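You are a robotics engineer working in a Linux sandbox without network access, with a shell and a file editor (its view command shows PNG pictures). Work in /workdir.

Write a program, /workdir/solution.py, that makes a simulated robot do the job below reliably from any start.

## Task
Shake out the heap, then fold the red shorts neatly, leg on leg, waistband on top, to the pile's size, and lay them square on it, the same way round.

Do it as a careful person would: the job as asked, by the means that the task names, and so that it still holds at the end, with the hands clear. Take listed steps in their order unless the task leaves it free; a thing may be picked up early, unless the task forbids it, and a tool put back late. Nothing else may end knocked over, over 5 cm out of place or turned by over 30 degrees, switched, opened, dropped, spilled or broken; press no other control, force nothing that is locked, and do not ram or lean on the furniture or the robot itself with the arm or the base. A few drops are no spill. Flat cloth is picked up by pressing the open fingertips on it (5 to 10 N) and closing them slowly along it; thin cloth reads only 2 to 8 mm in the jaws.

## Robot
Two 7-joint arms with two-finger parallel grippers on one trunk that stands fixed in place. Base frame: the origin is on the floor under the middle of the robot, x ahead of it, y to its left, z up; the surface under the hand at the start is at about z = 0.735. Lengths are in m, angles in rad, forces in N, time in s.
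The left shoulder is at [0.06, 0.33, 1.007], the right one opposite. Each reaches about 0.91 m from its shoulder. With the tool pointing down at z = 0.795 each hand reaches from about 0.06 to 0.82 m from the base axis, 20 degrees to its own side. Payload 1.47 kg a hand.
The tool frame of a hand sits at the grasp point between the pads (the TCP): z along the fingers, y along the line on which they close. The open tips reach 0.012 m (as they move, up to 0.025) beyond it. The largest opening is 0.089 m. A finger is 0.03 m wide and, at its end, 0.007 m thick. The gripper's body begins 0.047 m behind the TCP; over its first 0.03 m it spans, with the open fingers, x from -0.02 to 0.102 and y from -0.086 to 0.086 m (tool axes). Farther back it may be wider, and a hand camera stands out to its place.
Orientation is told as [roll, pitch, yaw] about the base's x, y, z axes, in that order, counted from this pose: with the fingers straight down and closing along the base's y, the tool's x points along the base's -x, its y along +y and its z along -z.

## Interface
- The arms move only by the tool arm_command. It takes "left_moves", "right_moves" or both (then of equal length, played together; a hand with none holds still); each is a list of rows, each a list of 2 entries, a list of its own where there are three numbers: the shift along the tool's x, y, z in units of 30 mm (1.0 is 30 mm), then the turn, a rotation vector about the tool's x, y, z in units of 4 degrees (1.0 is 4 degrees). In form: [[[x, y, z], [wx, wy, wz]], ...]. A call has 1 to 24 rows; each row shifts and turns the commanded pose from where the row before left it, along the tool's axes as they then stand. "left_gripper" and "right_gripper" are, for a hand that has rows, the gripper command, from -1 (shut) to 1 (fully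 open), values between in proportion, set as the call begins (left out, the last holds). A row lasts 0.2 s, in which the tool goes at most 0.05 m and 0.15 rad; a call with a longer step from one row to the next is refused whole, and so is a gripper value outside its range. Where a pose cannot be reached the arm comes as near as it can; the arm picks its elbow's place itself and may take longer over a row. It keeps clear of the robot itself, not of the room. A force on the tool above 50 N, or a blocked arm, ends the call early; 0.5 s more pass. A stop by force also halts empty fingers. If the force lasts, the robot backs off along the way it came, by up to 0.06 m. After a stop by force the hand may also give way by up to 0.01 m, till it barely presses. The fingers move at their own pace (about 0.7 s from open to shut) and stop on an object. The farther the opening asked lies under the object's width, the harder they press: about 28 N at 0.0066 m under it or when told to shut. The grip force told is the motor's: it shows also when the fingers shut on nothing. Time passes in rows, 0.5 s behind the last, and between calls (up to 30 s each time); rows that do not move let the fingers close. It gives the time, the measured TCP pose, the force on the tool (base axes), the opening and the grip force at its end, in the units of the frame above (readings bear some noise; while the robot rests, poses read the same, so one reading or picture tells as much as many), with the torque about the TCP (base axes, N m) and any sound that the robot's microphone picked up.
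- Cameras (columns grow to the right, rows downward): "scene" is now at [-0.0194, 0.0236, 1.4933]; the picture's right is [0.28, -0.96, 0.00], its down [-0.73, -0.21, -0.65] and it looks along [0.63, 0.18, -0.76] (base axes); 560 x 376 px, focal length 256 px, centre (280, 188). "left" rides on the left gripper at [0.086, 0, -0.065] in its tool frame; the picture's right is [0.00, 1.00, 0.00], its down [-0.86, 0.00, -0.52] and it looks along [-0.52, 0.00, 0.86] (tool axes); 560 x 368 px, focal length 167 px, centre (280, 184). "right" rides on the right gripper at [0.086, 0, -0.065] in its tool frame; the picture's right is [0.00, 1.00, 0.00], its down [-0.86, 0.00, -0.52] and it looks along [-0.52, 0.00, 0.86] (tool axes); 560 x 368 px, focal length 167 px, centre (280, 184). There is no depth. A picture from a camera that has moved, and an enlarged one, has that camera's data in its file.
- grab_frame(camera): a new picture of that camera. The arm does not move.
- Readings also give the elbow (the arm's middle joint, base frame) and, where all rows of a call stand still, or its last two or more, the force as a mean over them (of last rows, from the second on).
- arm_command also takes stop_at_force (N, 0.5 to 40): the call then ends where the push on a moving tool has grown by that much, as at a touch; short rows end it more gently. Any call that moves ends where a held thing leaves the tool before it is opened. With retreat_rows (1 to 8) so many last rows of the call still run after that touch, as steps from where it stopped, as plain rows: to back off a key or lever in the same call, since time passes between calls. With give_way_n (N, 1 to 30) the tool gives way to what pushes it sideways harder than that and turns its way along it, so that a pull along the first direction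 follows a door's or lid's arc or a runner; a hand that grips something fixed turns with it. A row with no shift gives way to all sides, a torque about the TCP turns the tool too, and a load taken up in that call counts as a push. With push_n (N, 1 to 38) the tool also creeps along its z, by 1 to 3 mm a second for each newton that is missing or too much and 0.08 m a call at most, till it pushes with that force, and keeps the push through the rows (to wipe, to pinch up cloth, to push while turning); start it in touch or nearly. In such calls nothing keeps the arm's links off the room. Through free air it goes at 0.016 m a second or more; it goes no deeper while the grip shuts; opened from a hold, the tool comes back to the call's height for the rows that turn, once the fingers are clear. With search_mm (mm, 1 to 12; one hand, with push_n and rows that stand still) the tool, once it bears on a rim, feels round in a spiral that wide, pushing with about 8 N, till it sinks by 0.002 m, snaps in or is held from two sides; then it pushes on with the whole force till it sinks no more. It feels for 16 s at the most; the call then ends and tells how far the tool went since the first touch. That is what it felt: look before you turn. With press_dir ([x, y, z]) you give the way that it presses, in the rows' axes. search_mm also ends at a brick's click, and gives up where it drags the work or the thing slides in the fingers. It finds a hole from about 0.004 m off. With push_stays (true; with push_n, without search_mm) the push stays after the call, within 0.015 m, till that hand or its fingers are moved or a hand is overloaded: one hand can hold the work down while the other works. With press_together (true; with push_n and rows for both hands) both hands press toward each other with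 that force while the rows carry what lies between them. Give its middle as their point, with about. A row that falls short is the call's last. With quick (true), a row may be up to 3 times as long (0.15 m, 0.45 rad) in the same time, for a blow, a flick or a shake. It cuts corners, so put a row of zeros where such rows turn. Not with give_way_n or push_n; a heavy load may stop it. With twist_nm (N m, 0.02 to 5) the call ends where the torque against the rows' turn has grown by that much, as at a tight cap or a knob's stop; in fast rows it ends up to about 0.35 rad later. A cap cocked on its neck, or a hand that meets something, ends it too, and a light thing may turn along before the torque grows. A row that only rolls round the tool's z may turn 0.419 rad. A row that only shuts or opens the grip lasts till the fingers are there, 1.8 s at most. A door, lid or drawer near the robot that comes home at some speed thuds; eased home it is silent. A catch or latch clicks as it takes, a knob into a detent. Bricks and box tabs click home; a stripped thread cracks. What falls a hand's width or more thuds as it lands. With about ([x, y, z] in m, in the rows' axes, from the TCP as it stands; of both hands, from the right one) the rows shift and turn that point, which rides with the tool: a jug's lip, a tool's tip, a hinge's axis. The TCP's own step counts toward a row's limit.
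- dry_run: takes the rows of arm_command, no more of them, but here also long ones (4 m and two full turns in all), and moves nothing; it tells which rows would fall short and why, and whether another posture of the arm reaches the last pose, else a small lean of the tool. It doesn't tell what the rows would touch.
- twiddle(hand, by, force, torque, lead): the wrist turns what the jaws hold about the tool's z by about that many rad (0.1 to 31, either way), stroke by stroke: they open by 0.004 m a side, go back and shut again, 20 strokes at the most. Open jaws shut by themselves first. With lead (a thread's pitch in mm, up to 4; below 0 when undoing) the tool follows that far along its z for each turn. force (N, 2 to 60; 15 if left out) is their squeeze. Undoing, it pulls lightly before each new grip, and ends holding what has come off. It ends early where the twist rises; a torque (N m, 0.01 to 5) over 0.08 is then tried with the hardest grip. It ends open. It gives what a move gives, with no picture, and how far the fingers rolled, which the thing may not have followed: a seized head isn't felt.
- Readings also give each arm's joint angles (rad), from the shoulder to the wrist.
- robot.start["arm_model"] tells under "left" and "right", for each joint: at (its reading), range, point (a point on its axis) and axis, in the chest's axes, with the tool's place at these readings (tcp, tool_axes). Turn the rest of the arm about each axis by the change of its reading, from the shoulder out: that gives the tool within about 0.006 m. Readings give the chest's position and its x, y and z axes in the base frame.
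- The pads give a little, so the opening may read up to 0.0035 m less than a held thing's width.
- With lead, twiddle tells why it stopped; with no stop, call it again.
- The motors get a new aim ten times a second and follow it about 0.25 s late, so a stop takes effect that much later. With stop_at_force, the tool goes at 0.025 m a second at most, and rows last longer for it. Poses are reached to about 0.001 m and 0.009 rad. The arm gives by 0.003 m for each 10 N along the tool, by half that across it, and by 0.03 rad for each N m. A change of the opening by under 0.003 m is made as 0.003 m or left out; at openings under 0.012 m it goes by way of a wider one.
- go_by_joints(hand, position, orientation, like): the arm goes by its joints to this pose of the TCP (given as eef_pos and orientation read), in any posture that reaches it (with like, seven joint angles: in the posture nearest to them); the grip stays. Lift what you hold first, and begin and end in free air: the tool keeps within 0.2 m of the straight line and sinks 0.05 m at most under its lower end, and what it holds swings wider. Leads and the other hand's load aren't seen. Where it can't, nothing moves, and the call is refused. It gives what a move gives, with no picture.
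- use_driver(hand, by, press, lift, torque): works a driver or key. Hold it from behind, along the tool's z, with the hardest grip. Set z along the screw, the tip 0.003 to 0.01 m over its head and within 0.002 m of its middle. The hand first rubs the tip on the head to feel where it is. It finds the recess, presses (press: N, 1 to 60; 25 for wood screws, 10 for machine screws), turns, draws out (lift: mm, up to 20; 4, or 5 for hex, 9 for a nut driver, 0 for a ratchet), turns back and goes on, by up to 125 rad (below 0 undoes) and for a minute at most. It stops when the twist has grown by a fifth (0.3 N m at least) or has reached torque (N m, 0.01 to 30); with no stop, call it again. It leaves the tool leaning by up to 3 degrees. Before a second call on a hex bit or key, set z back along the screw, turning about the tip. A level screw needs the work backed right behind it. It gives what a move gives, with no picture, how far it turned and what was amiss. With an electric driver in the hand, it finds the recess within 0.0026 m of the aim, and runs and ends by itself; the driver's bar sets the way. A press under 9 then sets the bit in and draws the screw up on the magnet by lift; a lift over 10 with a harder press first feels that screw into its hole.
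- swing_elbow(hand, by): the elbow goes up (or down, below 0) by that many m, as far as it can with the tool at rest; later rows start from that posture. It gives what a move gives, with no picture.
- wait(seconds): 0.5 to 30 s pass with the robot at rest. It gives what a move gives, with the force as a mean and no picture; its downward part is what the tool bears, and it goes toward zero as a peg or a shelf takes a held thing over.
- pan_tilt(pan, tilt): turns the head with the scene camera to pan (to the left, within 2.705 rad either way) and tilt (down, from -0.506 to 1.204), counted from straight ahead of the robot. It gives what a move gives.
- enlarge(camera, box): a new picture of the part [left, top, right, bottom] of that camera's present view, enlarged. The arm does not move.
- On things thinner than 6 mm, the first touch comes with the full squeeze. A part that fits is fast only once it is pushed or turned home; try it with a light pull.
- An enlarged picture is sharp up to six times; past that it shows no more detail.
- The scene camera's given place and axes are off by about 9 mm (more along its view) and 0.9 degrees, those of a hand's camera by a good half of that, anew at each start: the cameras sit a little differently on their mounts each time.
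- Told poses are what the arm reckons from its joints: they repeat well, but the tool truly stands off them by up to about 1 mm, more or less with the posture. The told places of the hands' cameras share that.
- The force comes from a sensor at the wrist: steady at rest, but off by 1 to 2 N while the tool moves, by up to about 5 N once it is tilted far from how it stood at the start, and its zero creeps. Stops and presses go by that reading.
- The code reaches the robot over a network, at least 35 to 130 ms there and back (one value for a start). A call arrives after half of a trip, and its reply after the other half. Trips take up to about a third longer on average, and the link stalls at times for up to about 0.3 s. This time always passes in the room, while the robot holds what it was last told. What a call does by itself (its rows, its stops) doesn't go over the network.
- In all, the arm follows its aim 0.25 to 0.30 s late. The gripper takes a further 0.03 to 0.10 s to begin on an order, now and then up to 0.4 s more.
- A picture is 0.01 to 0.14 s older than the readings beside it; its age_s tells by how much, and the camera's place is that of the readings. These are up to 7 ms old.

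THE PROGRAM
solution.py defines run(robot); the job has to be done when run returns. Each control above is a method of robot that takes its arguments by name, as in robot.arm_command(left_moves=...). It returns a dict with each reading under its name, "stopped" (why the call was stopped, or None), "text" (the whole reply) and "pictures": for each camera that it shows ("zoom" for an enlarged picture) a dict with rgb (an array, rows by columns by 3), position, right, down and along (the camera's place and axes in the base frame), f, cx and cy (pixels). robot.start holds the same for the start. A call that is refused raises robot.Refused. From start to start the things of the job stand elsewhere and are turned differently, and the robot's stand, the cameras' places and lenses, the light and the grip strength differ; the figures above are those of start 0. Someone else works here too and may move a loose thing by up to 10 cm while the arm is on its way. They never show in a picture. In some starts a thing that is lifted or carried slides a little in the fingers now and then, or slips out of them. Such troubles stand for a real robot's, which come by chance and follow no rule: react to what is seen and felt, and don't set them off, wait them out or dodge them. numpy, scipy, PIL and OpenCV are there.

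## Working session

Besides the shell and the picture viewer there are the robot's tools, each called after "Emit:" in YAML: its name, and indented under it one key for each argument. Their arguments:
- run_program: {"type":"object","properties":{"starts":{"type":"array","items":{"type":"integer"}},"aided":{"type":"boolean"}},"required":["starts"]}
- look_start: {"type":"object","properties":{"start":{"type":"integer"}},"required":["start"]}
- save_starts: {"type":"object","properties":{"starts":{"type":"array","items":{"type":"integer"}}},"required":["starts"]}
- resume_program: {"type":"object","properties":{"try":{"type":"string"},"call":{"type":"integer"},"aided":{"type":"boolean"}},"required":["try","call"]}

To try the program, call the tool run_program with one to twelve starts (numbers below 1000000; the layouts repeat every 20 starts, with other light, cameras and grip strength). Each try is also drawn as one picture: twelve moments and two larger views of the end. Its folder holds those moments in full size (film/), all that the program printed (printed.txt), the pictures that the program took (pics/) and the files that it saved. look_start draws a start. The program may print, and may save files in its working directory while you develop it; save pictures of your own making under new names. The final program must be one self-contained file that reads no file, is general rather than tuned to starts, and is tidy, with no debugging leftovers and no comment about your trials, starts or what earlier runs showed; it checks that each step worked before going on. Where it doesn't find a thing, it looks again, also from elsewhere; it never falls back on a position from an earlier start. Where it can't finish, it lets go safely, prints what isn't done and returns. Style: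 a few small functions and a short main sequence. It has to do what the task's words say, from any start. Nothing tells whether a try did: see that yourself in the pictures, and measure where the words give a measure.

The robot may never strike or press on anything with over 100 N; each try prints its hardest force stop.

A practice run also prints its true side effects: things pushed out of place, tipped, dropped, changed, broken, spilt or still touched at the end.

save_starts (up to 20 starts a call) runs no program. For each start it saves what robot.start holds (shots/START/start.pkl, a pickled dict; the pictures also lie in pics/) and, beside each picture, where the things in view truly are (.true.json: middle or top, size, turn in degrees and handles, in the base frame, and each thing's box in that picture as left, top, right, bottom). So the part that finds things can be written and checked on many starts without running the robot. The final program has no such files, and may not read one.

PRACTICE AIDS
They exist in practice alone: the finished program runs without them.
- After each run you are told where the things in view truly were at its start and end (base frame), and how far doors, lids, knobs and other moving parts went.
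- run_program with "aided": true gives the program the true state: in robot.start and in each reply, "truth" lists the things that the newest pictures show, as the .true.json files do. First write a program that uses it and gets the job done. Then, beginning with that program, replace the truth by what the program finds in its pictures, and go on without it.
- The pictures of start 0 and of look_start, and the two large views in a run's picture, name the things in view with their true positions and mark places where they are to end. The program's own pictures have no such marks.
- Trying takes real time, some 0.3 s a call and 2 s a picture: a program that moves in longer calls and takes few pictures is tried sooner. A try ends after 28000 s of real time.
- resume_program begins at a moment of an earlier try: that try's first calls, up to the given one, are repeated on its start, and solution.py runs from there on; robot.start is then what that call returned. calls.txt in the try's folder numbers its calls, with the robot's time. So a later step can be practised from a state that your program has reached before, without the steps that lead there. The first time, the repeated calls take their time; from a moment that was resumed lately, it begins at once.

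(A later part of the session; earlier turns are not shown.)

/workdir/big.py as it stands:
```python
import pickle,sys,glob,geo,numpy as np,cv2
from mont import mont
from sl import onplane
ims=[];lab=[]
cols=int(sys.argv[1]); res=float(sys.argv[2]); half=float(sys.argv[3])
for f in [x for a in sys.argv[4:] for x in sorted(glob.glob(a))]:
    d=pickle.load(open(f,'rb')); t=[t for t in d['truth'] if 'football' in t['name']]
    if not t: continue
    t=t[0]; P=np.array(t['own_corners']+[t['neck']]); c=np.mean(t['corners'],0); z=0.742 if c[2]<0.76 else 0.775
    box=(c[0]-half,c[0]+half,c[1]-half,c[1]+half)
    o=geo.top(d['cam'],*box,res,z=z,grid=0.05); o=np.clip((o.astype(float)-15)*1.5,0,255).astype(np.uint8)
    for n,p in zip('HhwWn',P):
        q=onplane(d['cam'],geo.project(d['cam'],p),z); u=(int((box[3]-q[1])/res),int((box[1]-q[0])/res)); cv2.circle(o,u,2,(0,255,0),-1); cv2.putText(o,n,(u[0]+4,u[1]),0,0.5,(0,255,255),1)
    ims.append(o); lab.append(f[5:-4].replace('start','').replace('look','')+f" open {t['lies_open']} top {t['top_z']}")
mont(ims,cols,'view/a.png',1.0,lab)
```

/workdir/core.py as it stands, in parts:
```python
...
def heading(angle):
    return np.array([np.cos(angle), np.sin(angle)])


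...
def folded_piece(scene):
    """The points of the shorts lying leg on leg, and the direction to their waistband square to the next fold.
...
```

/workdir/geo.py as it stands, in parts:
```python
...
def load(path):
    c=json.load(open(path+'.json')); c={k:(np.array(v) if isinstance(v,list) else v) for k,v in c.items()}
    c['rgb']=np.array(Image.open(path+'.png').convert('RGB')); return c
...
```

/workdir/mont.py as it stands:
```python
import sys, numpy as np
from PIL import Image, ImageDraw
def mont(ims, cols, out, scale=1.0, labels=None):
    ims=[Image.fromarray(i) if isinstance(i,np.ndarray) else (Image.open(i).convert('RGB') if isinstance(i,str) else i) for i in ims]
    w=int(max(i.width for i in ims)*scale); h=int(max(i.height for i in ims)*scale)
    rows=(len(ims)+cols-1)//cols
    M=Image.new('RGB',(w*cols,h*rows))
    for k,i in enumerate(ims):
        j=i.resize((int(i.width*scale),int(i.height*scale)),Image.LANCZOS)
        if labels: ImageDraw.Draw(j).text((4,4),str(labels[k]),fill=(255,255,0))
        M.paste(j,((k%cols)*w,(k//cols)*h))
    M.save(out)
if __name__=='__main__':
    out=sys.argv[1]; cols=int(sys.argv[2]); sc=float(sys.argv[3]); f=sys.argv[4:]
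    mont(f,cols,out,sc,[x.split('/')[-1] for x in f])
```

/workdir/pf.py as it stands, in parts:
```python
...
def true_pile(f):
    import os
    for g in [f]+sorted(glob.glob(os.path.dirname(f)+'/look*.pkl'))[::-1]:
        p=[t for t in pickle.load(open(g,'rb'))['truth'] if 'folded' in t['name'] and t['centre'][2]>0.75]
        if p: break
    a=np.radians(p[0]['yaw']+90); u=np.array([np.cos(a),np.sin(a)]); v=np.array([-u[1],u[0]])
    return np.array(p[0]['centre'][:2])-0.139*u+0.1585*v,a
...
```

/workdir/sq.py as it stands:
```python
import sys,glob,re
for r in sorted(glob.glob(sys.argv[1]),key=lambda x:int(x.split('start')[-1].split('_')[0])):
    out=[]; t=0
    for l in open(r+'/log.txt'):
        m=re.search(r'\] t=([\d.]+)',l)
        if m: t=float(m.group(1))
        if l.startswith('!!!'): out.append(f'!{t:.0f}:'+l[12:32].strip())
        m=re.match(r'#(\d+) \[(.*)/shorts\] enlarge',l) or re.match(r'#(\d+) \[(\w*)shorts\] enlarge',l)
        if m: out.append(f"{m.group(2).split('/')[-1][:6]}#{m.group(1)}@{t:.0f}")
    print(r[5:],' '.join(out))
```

```bash
cd /workdir; python3 t_fin.py 'runs/015*'; python3 sq.py 'runs/015*'; python3 pf.py 4 0.775 $(python3 - <<'E'
import glob
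for r in sorted(glob.glob('runs/015*')):
    fs=sorted(glob.glob(r+'/look*'))
    print(*[fs[j] for j in range(2,len(fs)) if fs[j].endswith('_pile.pkl') and 'let_go' in fs[j-1] and 'stay' in fs[j-2]])
E
)
```

```text
015_start22  true v   -1  323 u    6  267 top 0.804 | v    1  325 u    1  263 | v   -1  314 u  -10  246 | wr 10.3 13.5 | pile err [-7.3  7.  -0.8]
015_start23  true v   -9  304 u   23  288 top 0.807 | v   -2  309 u    2  278 | v   -1  302 u  -17  255 | wr 8.7 18.1 | pile err [-5.   8.7 -0.9]
015_start24  true v   -4  317 u    2  248 top 0.814 | v    1  310 u    2  253 | v   -5  297 u  -18  231 | wr 14.4 29.6 | pile err [-6.7  9.  -1.2]
015_start27  true v    3  310 u    1  265 top 0.812 | v    2  309 u    2  259 | v   -5  296 u  -13  240 | wr 15.6 14.6 | pile err [-3.3  4.3 -0. ]
015_start29  true v   -5  312 u    6  269 top 0.805 | v    1  319 u    1  263 | v   -4  307 u  -14  245 | wr 14.4 17.9 | pile err [-4.3  6.9 -0.3]
015_start30  true v    5  322 u   12  265 top 0.813 | v    1  323 u    2  261 | v   -2  312 u  -19  236 | wr 8.6 16.9 | pile err [-4.1  6.1 -0.6]
015_start31  true v   -1  325 u    4  271 top 0.804 | v    4  321 u    2  270 | v    6  315 u  -19  247 | wr 10.2 24.9 | pile err [-4.5  5.5 -0.7]
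015_start34  true v   -2  311 u   25  277 top 0.804 | v    2  311 u    1  261 | v   -8  295 u  -18  239 | wr 8.8 18.3 | pile err [-4.4  5.4  0.3]
015_start35  true v   -3  309 u   11  283 top 0.805 | v    1  313 u    1  275 | v   -0  304 u  -18  251 | wr 10.5 17.2 | pile err [-7.4  7.7 -1.4]
015_start36  true v   -0  308 u    7  266 top 0.803 | v    2  315 u    1  260 | v    2  305 u  -15  241 | wr 13.5 19.9 | pile err [-6.5  5.2 -0.1]
015_start37  true v   -8  317 u    9  277 top 0.802 | v    1  321 u    2  266 | v  -10  304 u  -13  247 | wr 8.5 15.7 | pile err [-4.9  7.2 -0.9]
015_start22 !303:forced
015_start23 
015_start24 
015_start26 !232:the shorts do not li
015_start27 
015_start29 
015_start30 !255:forced
015_start31 
015_start34 
015_start35 !108:the cloth slipped fr
015_start36 
015_start37 !390:forced
```

View /workdir/view/a.png

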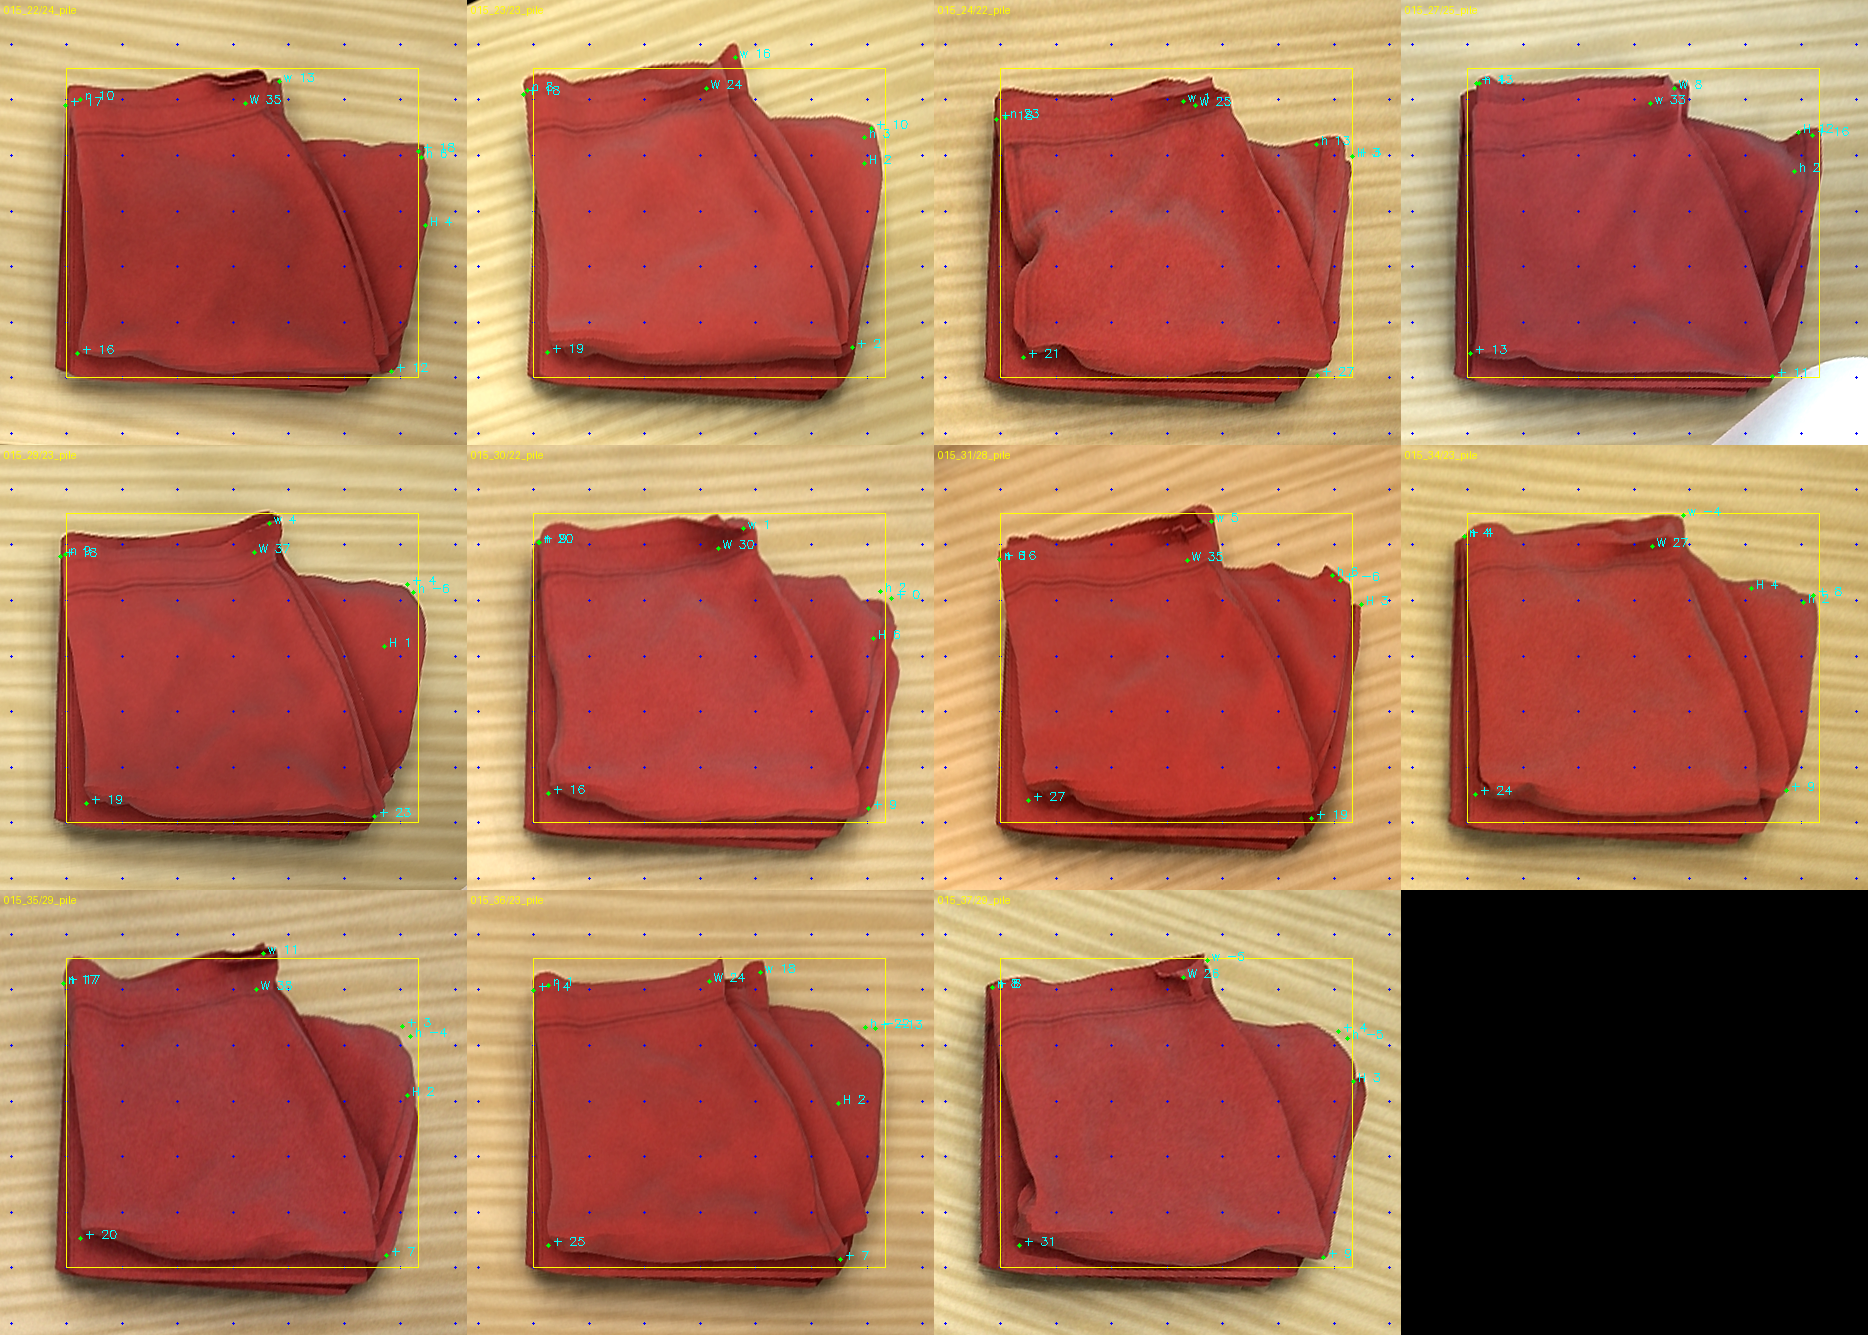

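```bash
cd /workdir && python3 - <<'E'
import json,glob
for s in (0,3,12,5):
    for f in sorted(glob.glob(f'shots/{s}/pics/*scene*.true.json')):
        d=json.load(open(f))
        for t in (d if isinstance(d,list) else d.get('things',d)):
            if 'folded' in str(t): print(s,t)
E
grep -n "SETBACK" -B8 -A3 runs/015_start35/log.txt | grep -v "  q " | cut -c1-270; python3 big.py 4 0.0013 0.3 runs/015_start26/look*_{fold_leg_on_leg,x_fold_leg_on_leg_shake,x_release_let_go,folded_piece}.pkl
```

```text
0 {'name': 'folded red shorts', 'centre': [0.667, -0.266, 0.759], 'size': [0.317, 0.278, 0.016], 'yaw': -79.0, 'tilt': 0, 'foot_top_z': [0.751, 0.767], 'box': [367, 169, 466, 235]}
0 {'name': 'folded red shorts', 'centre': [0.661, -0.261, 0.743], 'size': [0.317, 0.278, 0.016], 'yaw': -81.0, 'tilt': 0, 'foot_top_z': [0.732, 0.753], 'box': [365, 169, 459, 237]}
3 {'name': 'folded red shorts', 'centre': [0.543, -0.327, 0.759], 'size': [0.317, 0.278, 0.016], 'yaw': -110.0, 'tilt': 0, 'foot_top_z': [0.751, 0.767], 'box': [315, 178, 414, 258]}
3 {'name': 'folded red shorts', 'centre': [0.548, -0.313, 0.743], 'size': [0.317, 0.278, 0.016], 'yaw': -113.0, 'tilt': 0, 'foot_top_z': [0.732, 0.753], 'box': [312, 188, 400, 259]}
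12 {'name': 'folded red shorts', 'centre': [0.592, -0.368, 0.759], 'size': [0.317, 0.278, 0.016], 'yaw': -70.0, 'tilt': 0, 'foot_top_z': [0.751, 0.767], 'box': [380, 161, 503, 235]}
12 {'name': 'folded red shorts', 'centre': [0.58, -0.358, 0.743], 'size': [0.317, 0.278, 0.016], 'yaw': -73.0, 'tilt': 0, 'foot_top_z': [0.732, 0.753], 'box': [378, 167, 496, 234]}
5 {'name': 'folded red shorts', 'centre': [0.607, -0.381, 0.759], 'size': [0.317, 0.278, 0.016], 'yaw': -93.0, 'tilt': 0, 'foot_top_z': [0.751, 0.767], 'box': [327, 157, 411, 210]}
5 {'name': 'folded red shorts', 'centre': [0.599, -0.379, 0.743], 'size': [0.317, 0.278, 0.016], 'yaw': -95.0, 'tilt': 0, 'foot_top_z': [0.732, 0.753], 'box': [326, 158, 405, 212]}
95-#49 [shake_out/let_go/stay] t=95.8 w=1283 l:[0.554, -0.065, 0.762, 1.257, -0.003, -0.01] F=[-2.4, 0.3, 6.1] op=0.0043 r:[0.341, -0.161, 0.79, 0.129, -0.058, 0.464] F=[-0.3, -0.6, -0.1] op=0.0581 
97-#50 [shake_out/park/move] t=100.1 w=1335 l:[0.554, -0.065, 0.762, 1.257, -0.001, -0.011] F=[-1.8, 0.1, 5.6] op=0.0041 r:[0.4, -0.63, 1.018, 0.006, 0.005, 0.005] F=[0.3, 0.1, 0.2] op=0.0581 
99-#51 [shake_out/drag_out/move] t=105.4 w=1400 l:[0.48, -0.08, 1.395, -0.0, 0.557, -0.654] F=[0.9, -0.1, -3.4] op=0.0035 r:[0.4, -0.63, 1.018, 0.006, 0.005, 0.005] F=[-0.3, -0.1, -0.2] op=0.0581 
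101-#52 [shake_out/drag_out/shake] t=107.5 w=1435 l:[0.48, -0.079, 1.397, -0.0, 0.557, -0.654] F=[0.7, 0.0, -1.3] op=0.0 r:[0.4, -0.629, 1.018, 0.007, 0.005, 0.005] F=[-0.4, -0.2, 0.3] op=0.0581 stopped in row 8 (left hand): the held thing left the tool; the commanded p
103:!!! SETBACK the cloth slipped from the fingers
104-#53 [put_down/let_go/stay] t=109.5 w=1455 l:[0.48, -0.079, 1.397, -0.0, 0.557, -0.654] F=[0.9, 0.0, -1.1] op=0.0575 r:[0.4, -0.629, 1.018, 0.006, 0.005, 0.005] F=[-0.4, -0.1, 0.2] op=0.0581 
106-#54 [put_down/park/move] t=114.1 w=1460 l:[0.4, 0.63, 1.02, -0.002, -0.0, -0.002] F=[0.3, 0.2, -0.4] op=0.0575 r:[0.4, -0.63, 1.02, 0.002, 0.002, 0.002] F=[0.1, -0.3, 0.2] op=0.0581 
```

View /workdir/view/a.png

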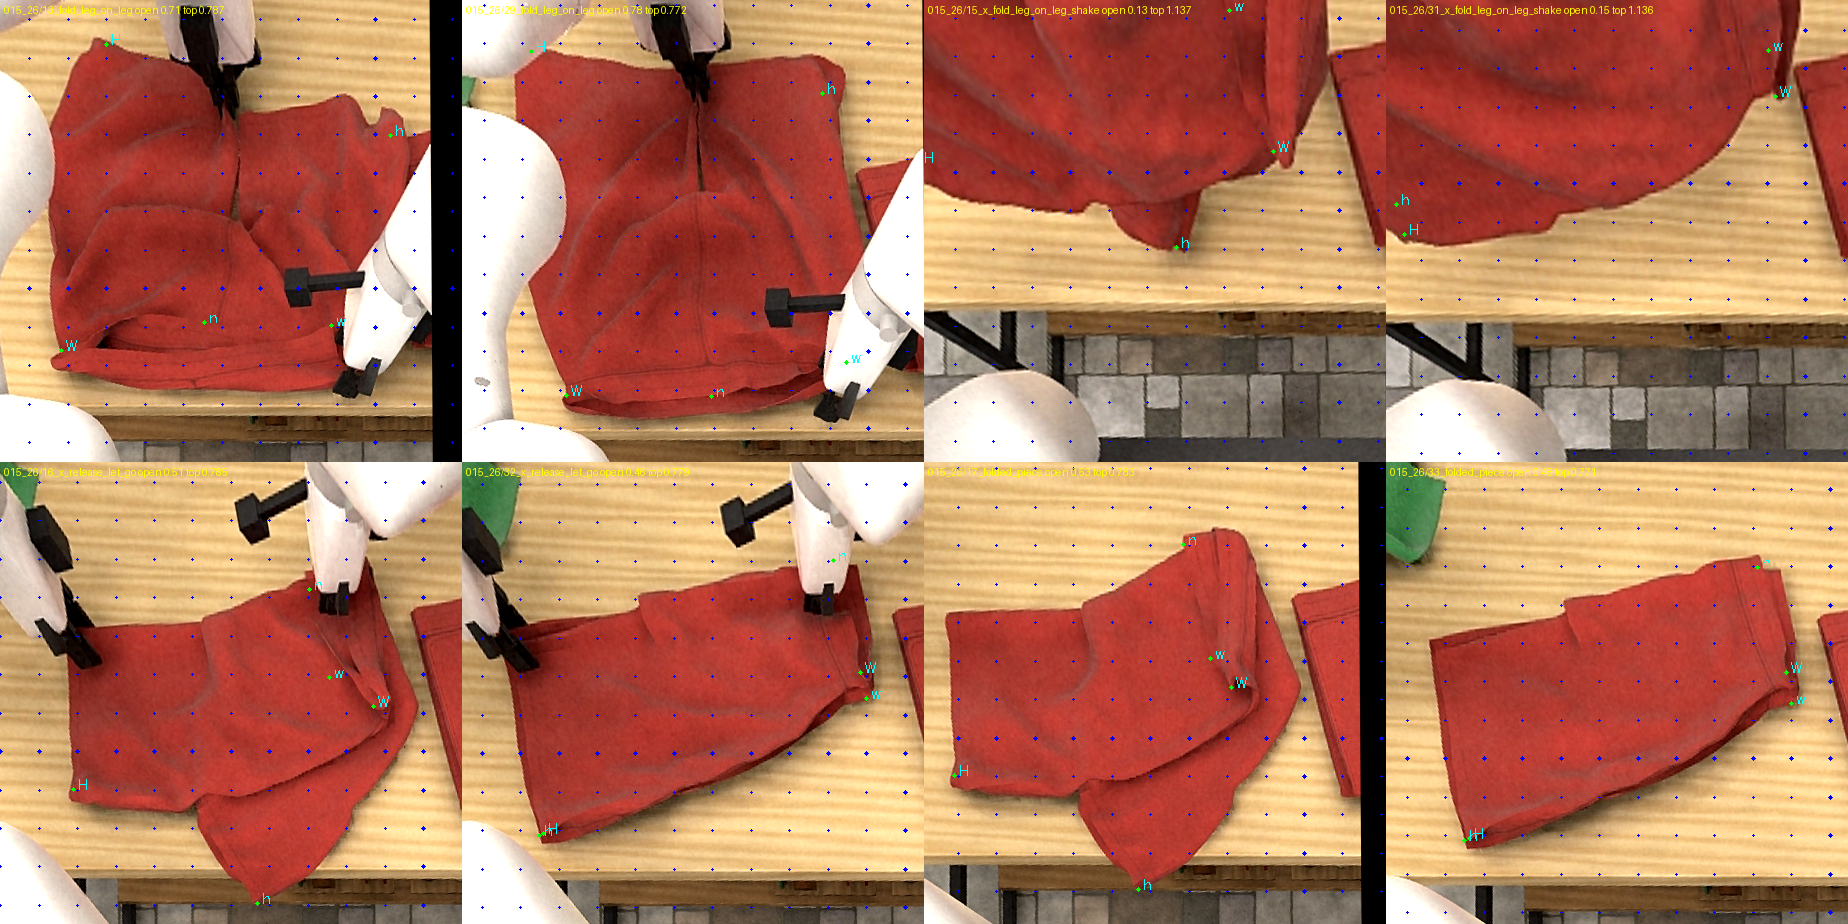

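```bash
cd /workdir && cat > t_sk.py <<'E'
import glob,pickle,sys,numpy as np,core as C
from pf import true_pile
for r in sorted([x for a in sys.argv[1:] for x in glob.glob(a)]):
    fs=sorted(glob.glob(r+'/look*'))
    for j in range(2,len(fs)):
        if not(fs[j].endswith('_pile.pkl') and 'let_go' in fs[j-1] and 'stay' in fs[j-2]): continue
        i=max(k for k in range(j) if 'folded_piece' in fs[k]); d=pickle.load(open(fs[i],'rb')); m=np.unpackbits(d['mask'])[:400*720].reshape(400,720)
        class S: shorts=lambda s,*a: m
        cloth,angle=C.folded_piece(S())
        along, across = cloth @ C.heading(C.SLANT - np.pi / 2), cloth @ C.heading(C.SLANT)
        stations = np.arange(along.min() + 0.04, along.max() - 0.03, 0.01); edge = [across[abs(along - s) < 0.004].max() for s in stations]
        a0=C.SLANT - np.pi / 2 + np.arctan(np.polyfit(stations, edge, 1)[0])
        t=[t for t in pickle.load(open(fs[j],'rb'))['truth'] if 'football' in t['name']][0]; o,a=true_pile(fs[j]); R=np.array([C.heading(a-np.pi/2),C.heading(a)])
        f=lambda p:'(%4.0f %4.0f)'%tuple(1e3*R@(np.array(p[:2])-o))
        print(r[5:].ljust(12),'skew %.2f'%(a0-angle),'w',[round(np.ptp(cloth@C.heading(a0-s+np.pi/2))*1e3) for s in (0,0.04,0.08,0.12,0.16)],'HhwWn',*map(f,t['own_corners']+[t['neck']]),'corners',*map(f,t['corners']),'mid',f(t['centre']))
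E
python3 t_sk.py 'runs/015*' 'runs/014*'
```

```text
014_start0   skew 0.22 w [269, 273, 283, 295, 306] HhwWn ( 300  155) ( 328  204) ( 221  267) ( 192  262) (  25  257) corners (  28   32) ( 308   14) ( 326  212) (  22  256) mid ( 170  136)
014_start1   skew 0.18 w [276, 282, 294, 308, 323] HhwWn ( 297  180) ( 296  206) ( 191  276) ( 182  258) (   8  255) corners (  19   27) ( 275    5) ( 296  214) (   8  255) mid ( 149  130)
014_start12  skew 0.18 w [272, 278, 291, 306, 321] HhwWn ( 286  161) ( 312  214) ( 173  284) ( 193  262) (   7  250) corners (  36   14) ( 288   15) ( 305  222) (  10  254) mid ( 155  132)
014_start13  skew 0.18 w [277, 280, 289, 304, 320] HhwWn ( 294  166) ( 301  220) ( 193  280) ( 172  237) (  25  249) corners (  23   21) ( 291   24) ( 305  227) (  10  243) mid ( 153  130)
014_start15  skew 0.20 w [273, 281, 290, 304, 318] HhwWn ( 310  194) (   1  180) ( 101  301) ( 175  246) ( -18  242) corners ( 298   28) ( 323  199) ( -17  285) (  26   26) mid ( 106  157)
014_start18  skew 0.18 w [278, 285, 297, 311, 325] HhwWn ( 309  212) ( 321  169) ( 183  240) ( 180  258) (  13  262) corners (  15   27) ( 300    9) ( 307  220) (  13  262) mid ( 151  128)
014_start4   skew 0.16 w [276, 285, 296, 312, 328] HhwWn ( 310  103) ( 283  170) ( 174  191) ( 170  235) (  -2  210) corners ( 295  -14) ( 299  169) (  -5  210) (  11    1) mid ( 142   87)
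014_start5   skew 0.20 w [266, 275, 287, 303, 318] HhwWn ( 303  152) ( 316  206) ( 170  258) ( 190  227) (   8  251) corners ( 281   -2) ( 316  206) (   2  251) (  14   19) mid ( 149  126)
014_start8   skew 0.18 w [284, 289, 294, 307, 322] HhwWn ( 315  167) ( 316  218) ( 191  268) ( 142  270) (   2  241) corners (  22   23) ( 297   10) ( 312  224) (  -9  239) mid ( 152  129)
015_start22  skew 0.22 w [272, 275, 284, 297, 311] HhwWn ( 323  137) ( 319  198) ( 192  267) ( 161  247) (  13  250) corners (  10   22) ( 292    6) ( 317  203) (  -1  245) mid ( 149  123)
015_start23  skew 0.16 w [285, 290, 299, 315, 331] HhwWn ( 297  193) ( 297  216) ( 182  288) ( 156  260) (  -5  258) corners ( 287   27) ( 304  224) (  -9  255) (  12   23) mid ( 143  135)
015_start24  skew 0.18 w [265, 273, 287, 303, 318] HhwWn ( 317  200) ( 284  210) ( 164  248) ( 175  245) (   5  234) corners ( 285    2) ( 317  200) (  -4  233) (  21   18) mid ( 144  120)
015_start27  skew 0.16 w [274, 282, 298, 315, 332] HhwWn ( 297  221) ( 294  186) ( 165  247) ( 186  261) (  11  264) corners ( 274    1) ( 310  218) (   8  265) (   3   22) mid ( 140  128)
015_start29  skew 0.18 w [280, 282, 291, 306, 320] HhwWn ( 286  158) ( 312  207) ( 183  269) ( 169  243) (  -1  241) corners ( 277    6) ( 307  214) (  -5  239) (  18   17) mid ( 146  125)
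015_start30  skew 0.18 w [271, 278, 292, 309, 326] HhwWn ( 306  166) ( 312  208) ( 188  265) ( 166  247) (   6  252) corners ( 301   12) ( 322  201) (   5  252) (  13   26) mid ( 150  125)
015_start31  skew 0.22 w [268, 271, 282, 294, 306] HhwWn ( 325  196) ( 299  223) ( 189  271) ( 168  236) (  -1  237) corners ( 280    4) ( 306  218) (  -1  237) (  25   20) mid ( 150  128)
015_start34  skew 0.14 w [289, 296, 306, 320, 335] HhwWn ( 255  211) ( 303  198) ( 194  277) ( 166  249) (  -2  258) corners (   7   25) ( 287   29) ( 311  205) (  -2  258) mid ( 139  131)
015_start35  skew 0.20 w [267, 277, 287, 302, 318] HhwWn ( 307  155) ( 309  208) ( 177  283) ( 171  250) (  -3  256) corners ( 288   11) ( 302  217) (  -3  256) (  12   27) mid ( 146  133)
015_start36  skew 0.16 w [273, 279, 297, 314, 331] HhwWn ( 274  148) ( 299  216) ( 204  266) ( 158  258) (  13  254) corners ( 276    7) ( 308  215) (  -0  250) (  14   20) mid ( 146  127)
015_start37  skew 0.20 w [264, 272, 286, 302, 317] HhwWn ( 317  167) ( 312  206) ( 187  277) ( 164  261) (  -8  252) corners (  17   20) ( 291    9) ( 304  213) (  -8  252) mid ( 145  130)
```

```bash
cd /workdir && python3 - <<'E'
import glob,pickle,numpy as np,core as C
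from pf import true_pile
for s in (24,30,31,34,29):
    fs=sorted(glob.glob(f'runs/015_start{s}/look*')); j=[k for k,f in enumerate(fs) if 'pile_stay' in f][0]
    o,a=true_pile(fs[j+2]); R=np.array([C.heading(a-np.pi/2),C.heading(a)])
    f=lambda p:'(%4.0f %4.0f %4.0f)'%(*(1e3*R@(np.array(p[:2])-o)),1e3*(p[2]-0.767))
    for k in (j,j+1,j+2):
        d=pickle.load(open(fs[k],'rb')); t=[t for t in d['truth'] if 'football' in t['name']]
        if t: t=t[0]; print(s,'LR',f(d['now']['left_eef_pos']),f(d['now']['right_eef_pos']),'HhwWn',*map(f,t['own_corners']+[t['neck']]))
E
grep "fold_onto_pile/move\|release" runs/015_start24/log.txt | tail -7 | cut -c1-250; python3 - <<'E'
import pickle,glob,cv2,numpy as np,sys
sys.path.insert(0,'/workdir')
from mont import mont
ims=[];lab=[]
for s in (24,30):
    fs=sorted(glob.glob(f'/workdir/runs/015_start{s}/look*')); j=[k for k,f in enumerate(fs) if 'pile_stay' in f][0]
    for k in (j,j+1,j+2): ims.append(pickle.load(open(fs[k],'rb'))['cam']['rgb']); lab.append(fs[k][14:])
mont(ims,3,'/workdir/view/a.png',1.1,lab)
E
```

```text
24 LR (  33  185  289) ( 221  283  290) HhwWn ( 280  289   90) ( 257  309   84) ( 144  247   40) ( 135  282   80) (  48  307  102)
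24 LR (  31   25   42) ( 243   21   43) HhwWn ( 317  200    3) ( 284  210   13) ( 164  248    1) ( 175  245   25) (   5  234   23)
24 LR (-854 -229  256) ( 392  -35  252) HhwWn ( 317  200    3) ( 284  210   13) ( 164  248    1) ( 175  245   25) (   5  234   23)
30 LR (  39  222  289) ( 236  281  290) HhwWn ( 293  274  100) ( 292  304   76) ( 162  282   49) ( 140  320   76) ( -11  294   88)
30 LR (  36   24   43) ( 240   20   43) HhwWn ( 306  166    6) ( 312  208    2) ( 188  265    1) ( 166  247   30) (   6  252   19)
30 LR (-757 -239  254) ( 494  -86  253) HhwWn ( 306  166    6) ( 312  208    2) ( 188  265    1) ( 166  247   30) (   6  252   20)
31 LR (  41  221  288) ( 249  284  290) HhwWn ( 292  279   87) ( 281  300   65) ( 163  298   36) ( 129  319   82) (   2  323  101)
31 LR (  38   22   42) ( 253   20   41) HhwWn ( 324  196    3) ( 299  223    6) ( 189  271    5) ( 168  236   35) (  -1  237    6)
31 LR (-652 -404  254) ( 527   46  252) HhwWn ( 325  196    3) ( 299  223    6) ( 189  271    5) ( 168  236   35) (  -1  237    6)
34 LR (  21  257  289) ( 241  279  290) HhwWn ( 249  266   79) ( 284  264   95) ( 179  295   40) ( 147  338   85) (  32  357   82)
34 LR (  23   22   42) ( 245   24   40) HhwWn ( 255  211    4) ( 303  198    2) ( 194  277   -4) ( 166  249   27) (  -2  258    4)
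34 LR (-861  -53  253) ( 397  -95  253) HhwWn ( 255  211    4) ( 303  198    2) ( 194  277   -4) ( 166  249   27) (  -2  258    4)
29 LR (  30  279  290) ( 248  277  289) HhwWn ( 287  242  100) ( 301  262   73) ( 178  298   36) ( 165  344   69) (   8  339   77)
29 LR (  28   24   42) ( 248   22   43) HhwWn ( 286  158    1) ( 312  207   -6) ( 183  269    4) ( 169  244   36) (  -1  241    9)
29 LR (-750   12  253) ( 508   54  252) HhwWn ( 286  158    1) ( 312  207   -6) ( 183  269    4) ( 169  243   37) (  -1  241    9)
#120 [fold_onto_pile/move] t=267.3 w=3055 l:[0.517, -0.283, 0.809, -1.783, 0.377, -0.478] F=[0.2, -0.1, 1.1] op=0.0039 r:[0.48, -0.493, 0.81, 1.354, 0.294, 0.033] F=[1.5, -0.3, 2.5] op=0.0071 
#121 [release/let_go/stay] t=268.7 w=3074 l:[0.517, -0.284, 0.809, -1.782, 0.376, -0.477] F=[-0.2, -0.5, 0.1] op=0.0313 r:[0.479, -0.493, 0.81, 1.357, 0.289, 0.032] F=[-0.3, -0.4, 0.0] op=0.0313 
#122 [fold_onto_pile/release/_snap] enlarge
#123 [fold_onto_pile/release/move] t=269.9 w=3087 l:[0.468, -0.274, 0.859, -1.783, 0.377, -0.478] F=[0.6, -0.4, 1.1] op=0.0313 r:[0.43, -0.484, 0.859, 1.357, 0.29, 0.031] F=[-0.2, -0.2, -0.1] op=0.0313 
#124 [fold_onto_pile/release/park/move] t=275.8 w=3095 l:[0.404, 0.629, 1.023, -0.007, -0.002, 0.0] F=[0.2, -0.6, -0.1] op=0.058 r:[0.4, -0.63, 1.02, 0.001, 0.002, -0.002] F=[-0.3, -0.1, 0.3] op=0.058 
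#125 [fold_onto_pile/release/park] t=279.6 w=3099 l:[0.404, 0.629, 1.023, -0.002, -0.002, 0.0] F=[0.6, -0.3, 0.1] op=0.058 r:[0.4, -0.63, 1.02, 0.001, 0.002, -0.002] F=[-0.2, -0.3, 0.1] op=0.058 
#126 [fold_onto_pile/release/park] t=282.7 w=3104 l:[0.404, 0.629, 1.023, -0.002, -0.002, 0.0] F=[0.4, -0.6, 0.3] op=0.058 r:[0.4, -0.631, 1.019, -0.002, 0.004, -0.003] F=[-0.2, -0.3, 0.1] op=0.058 
```

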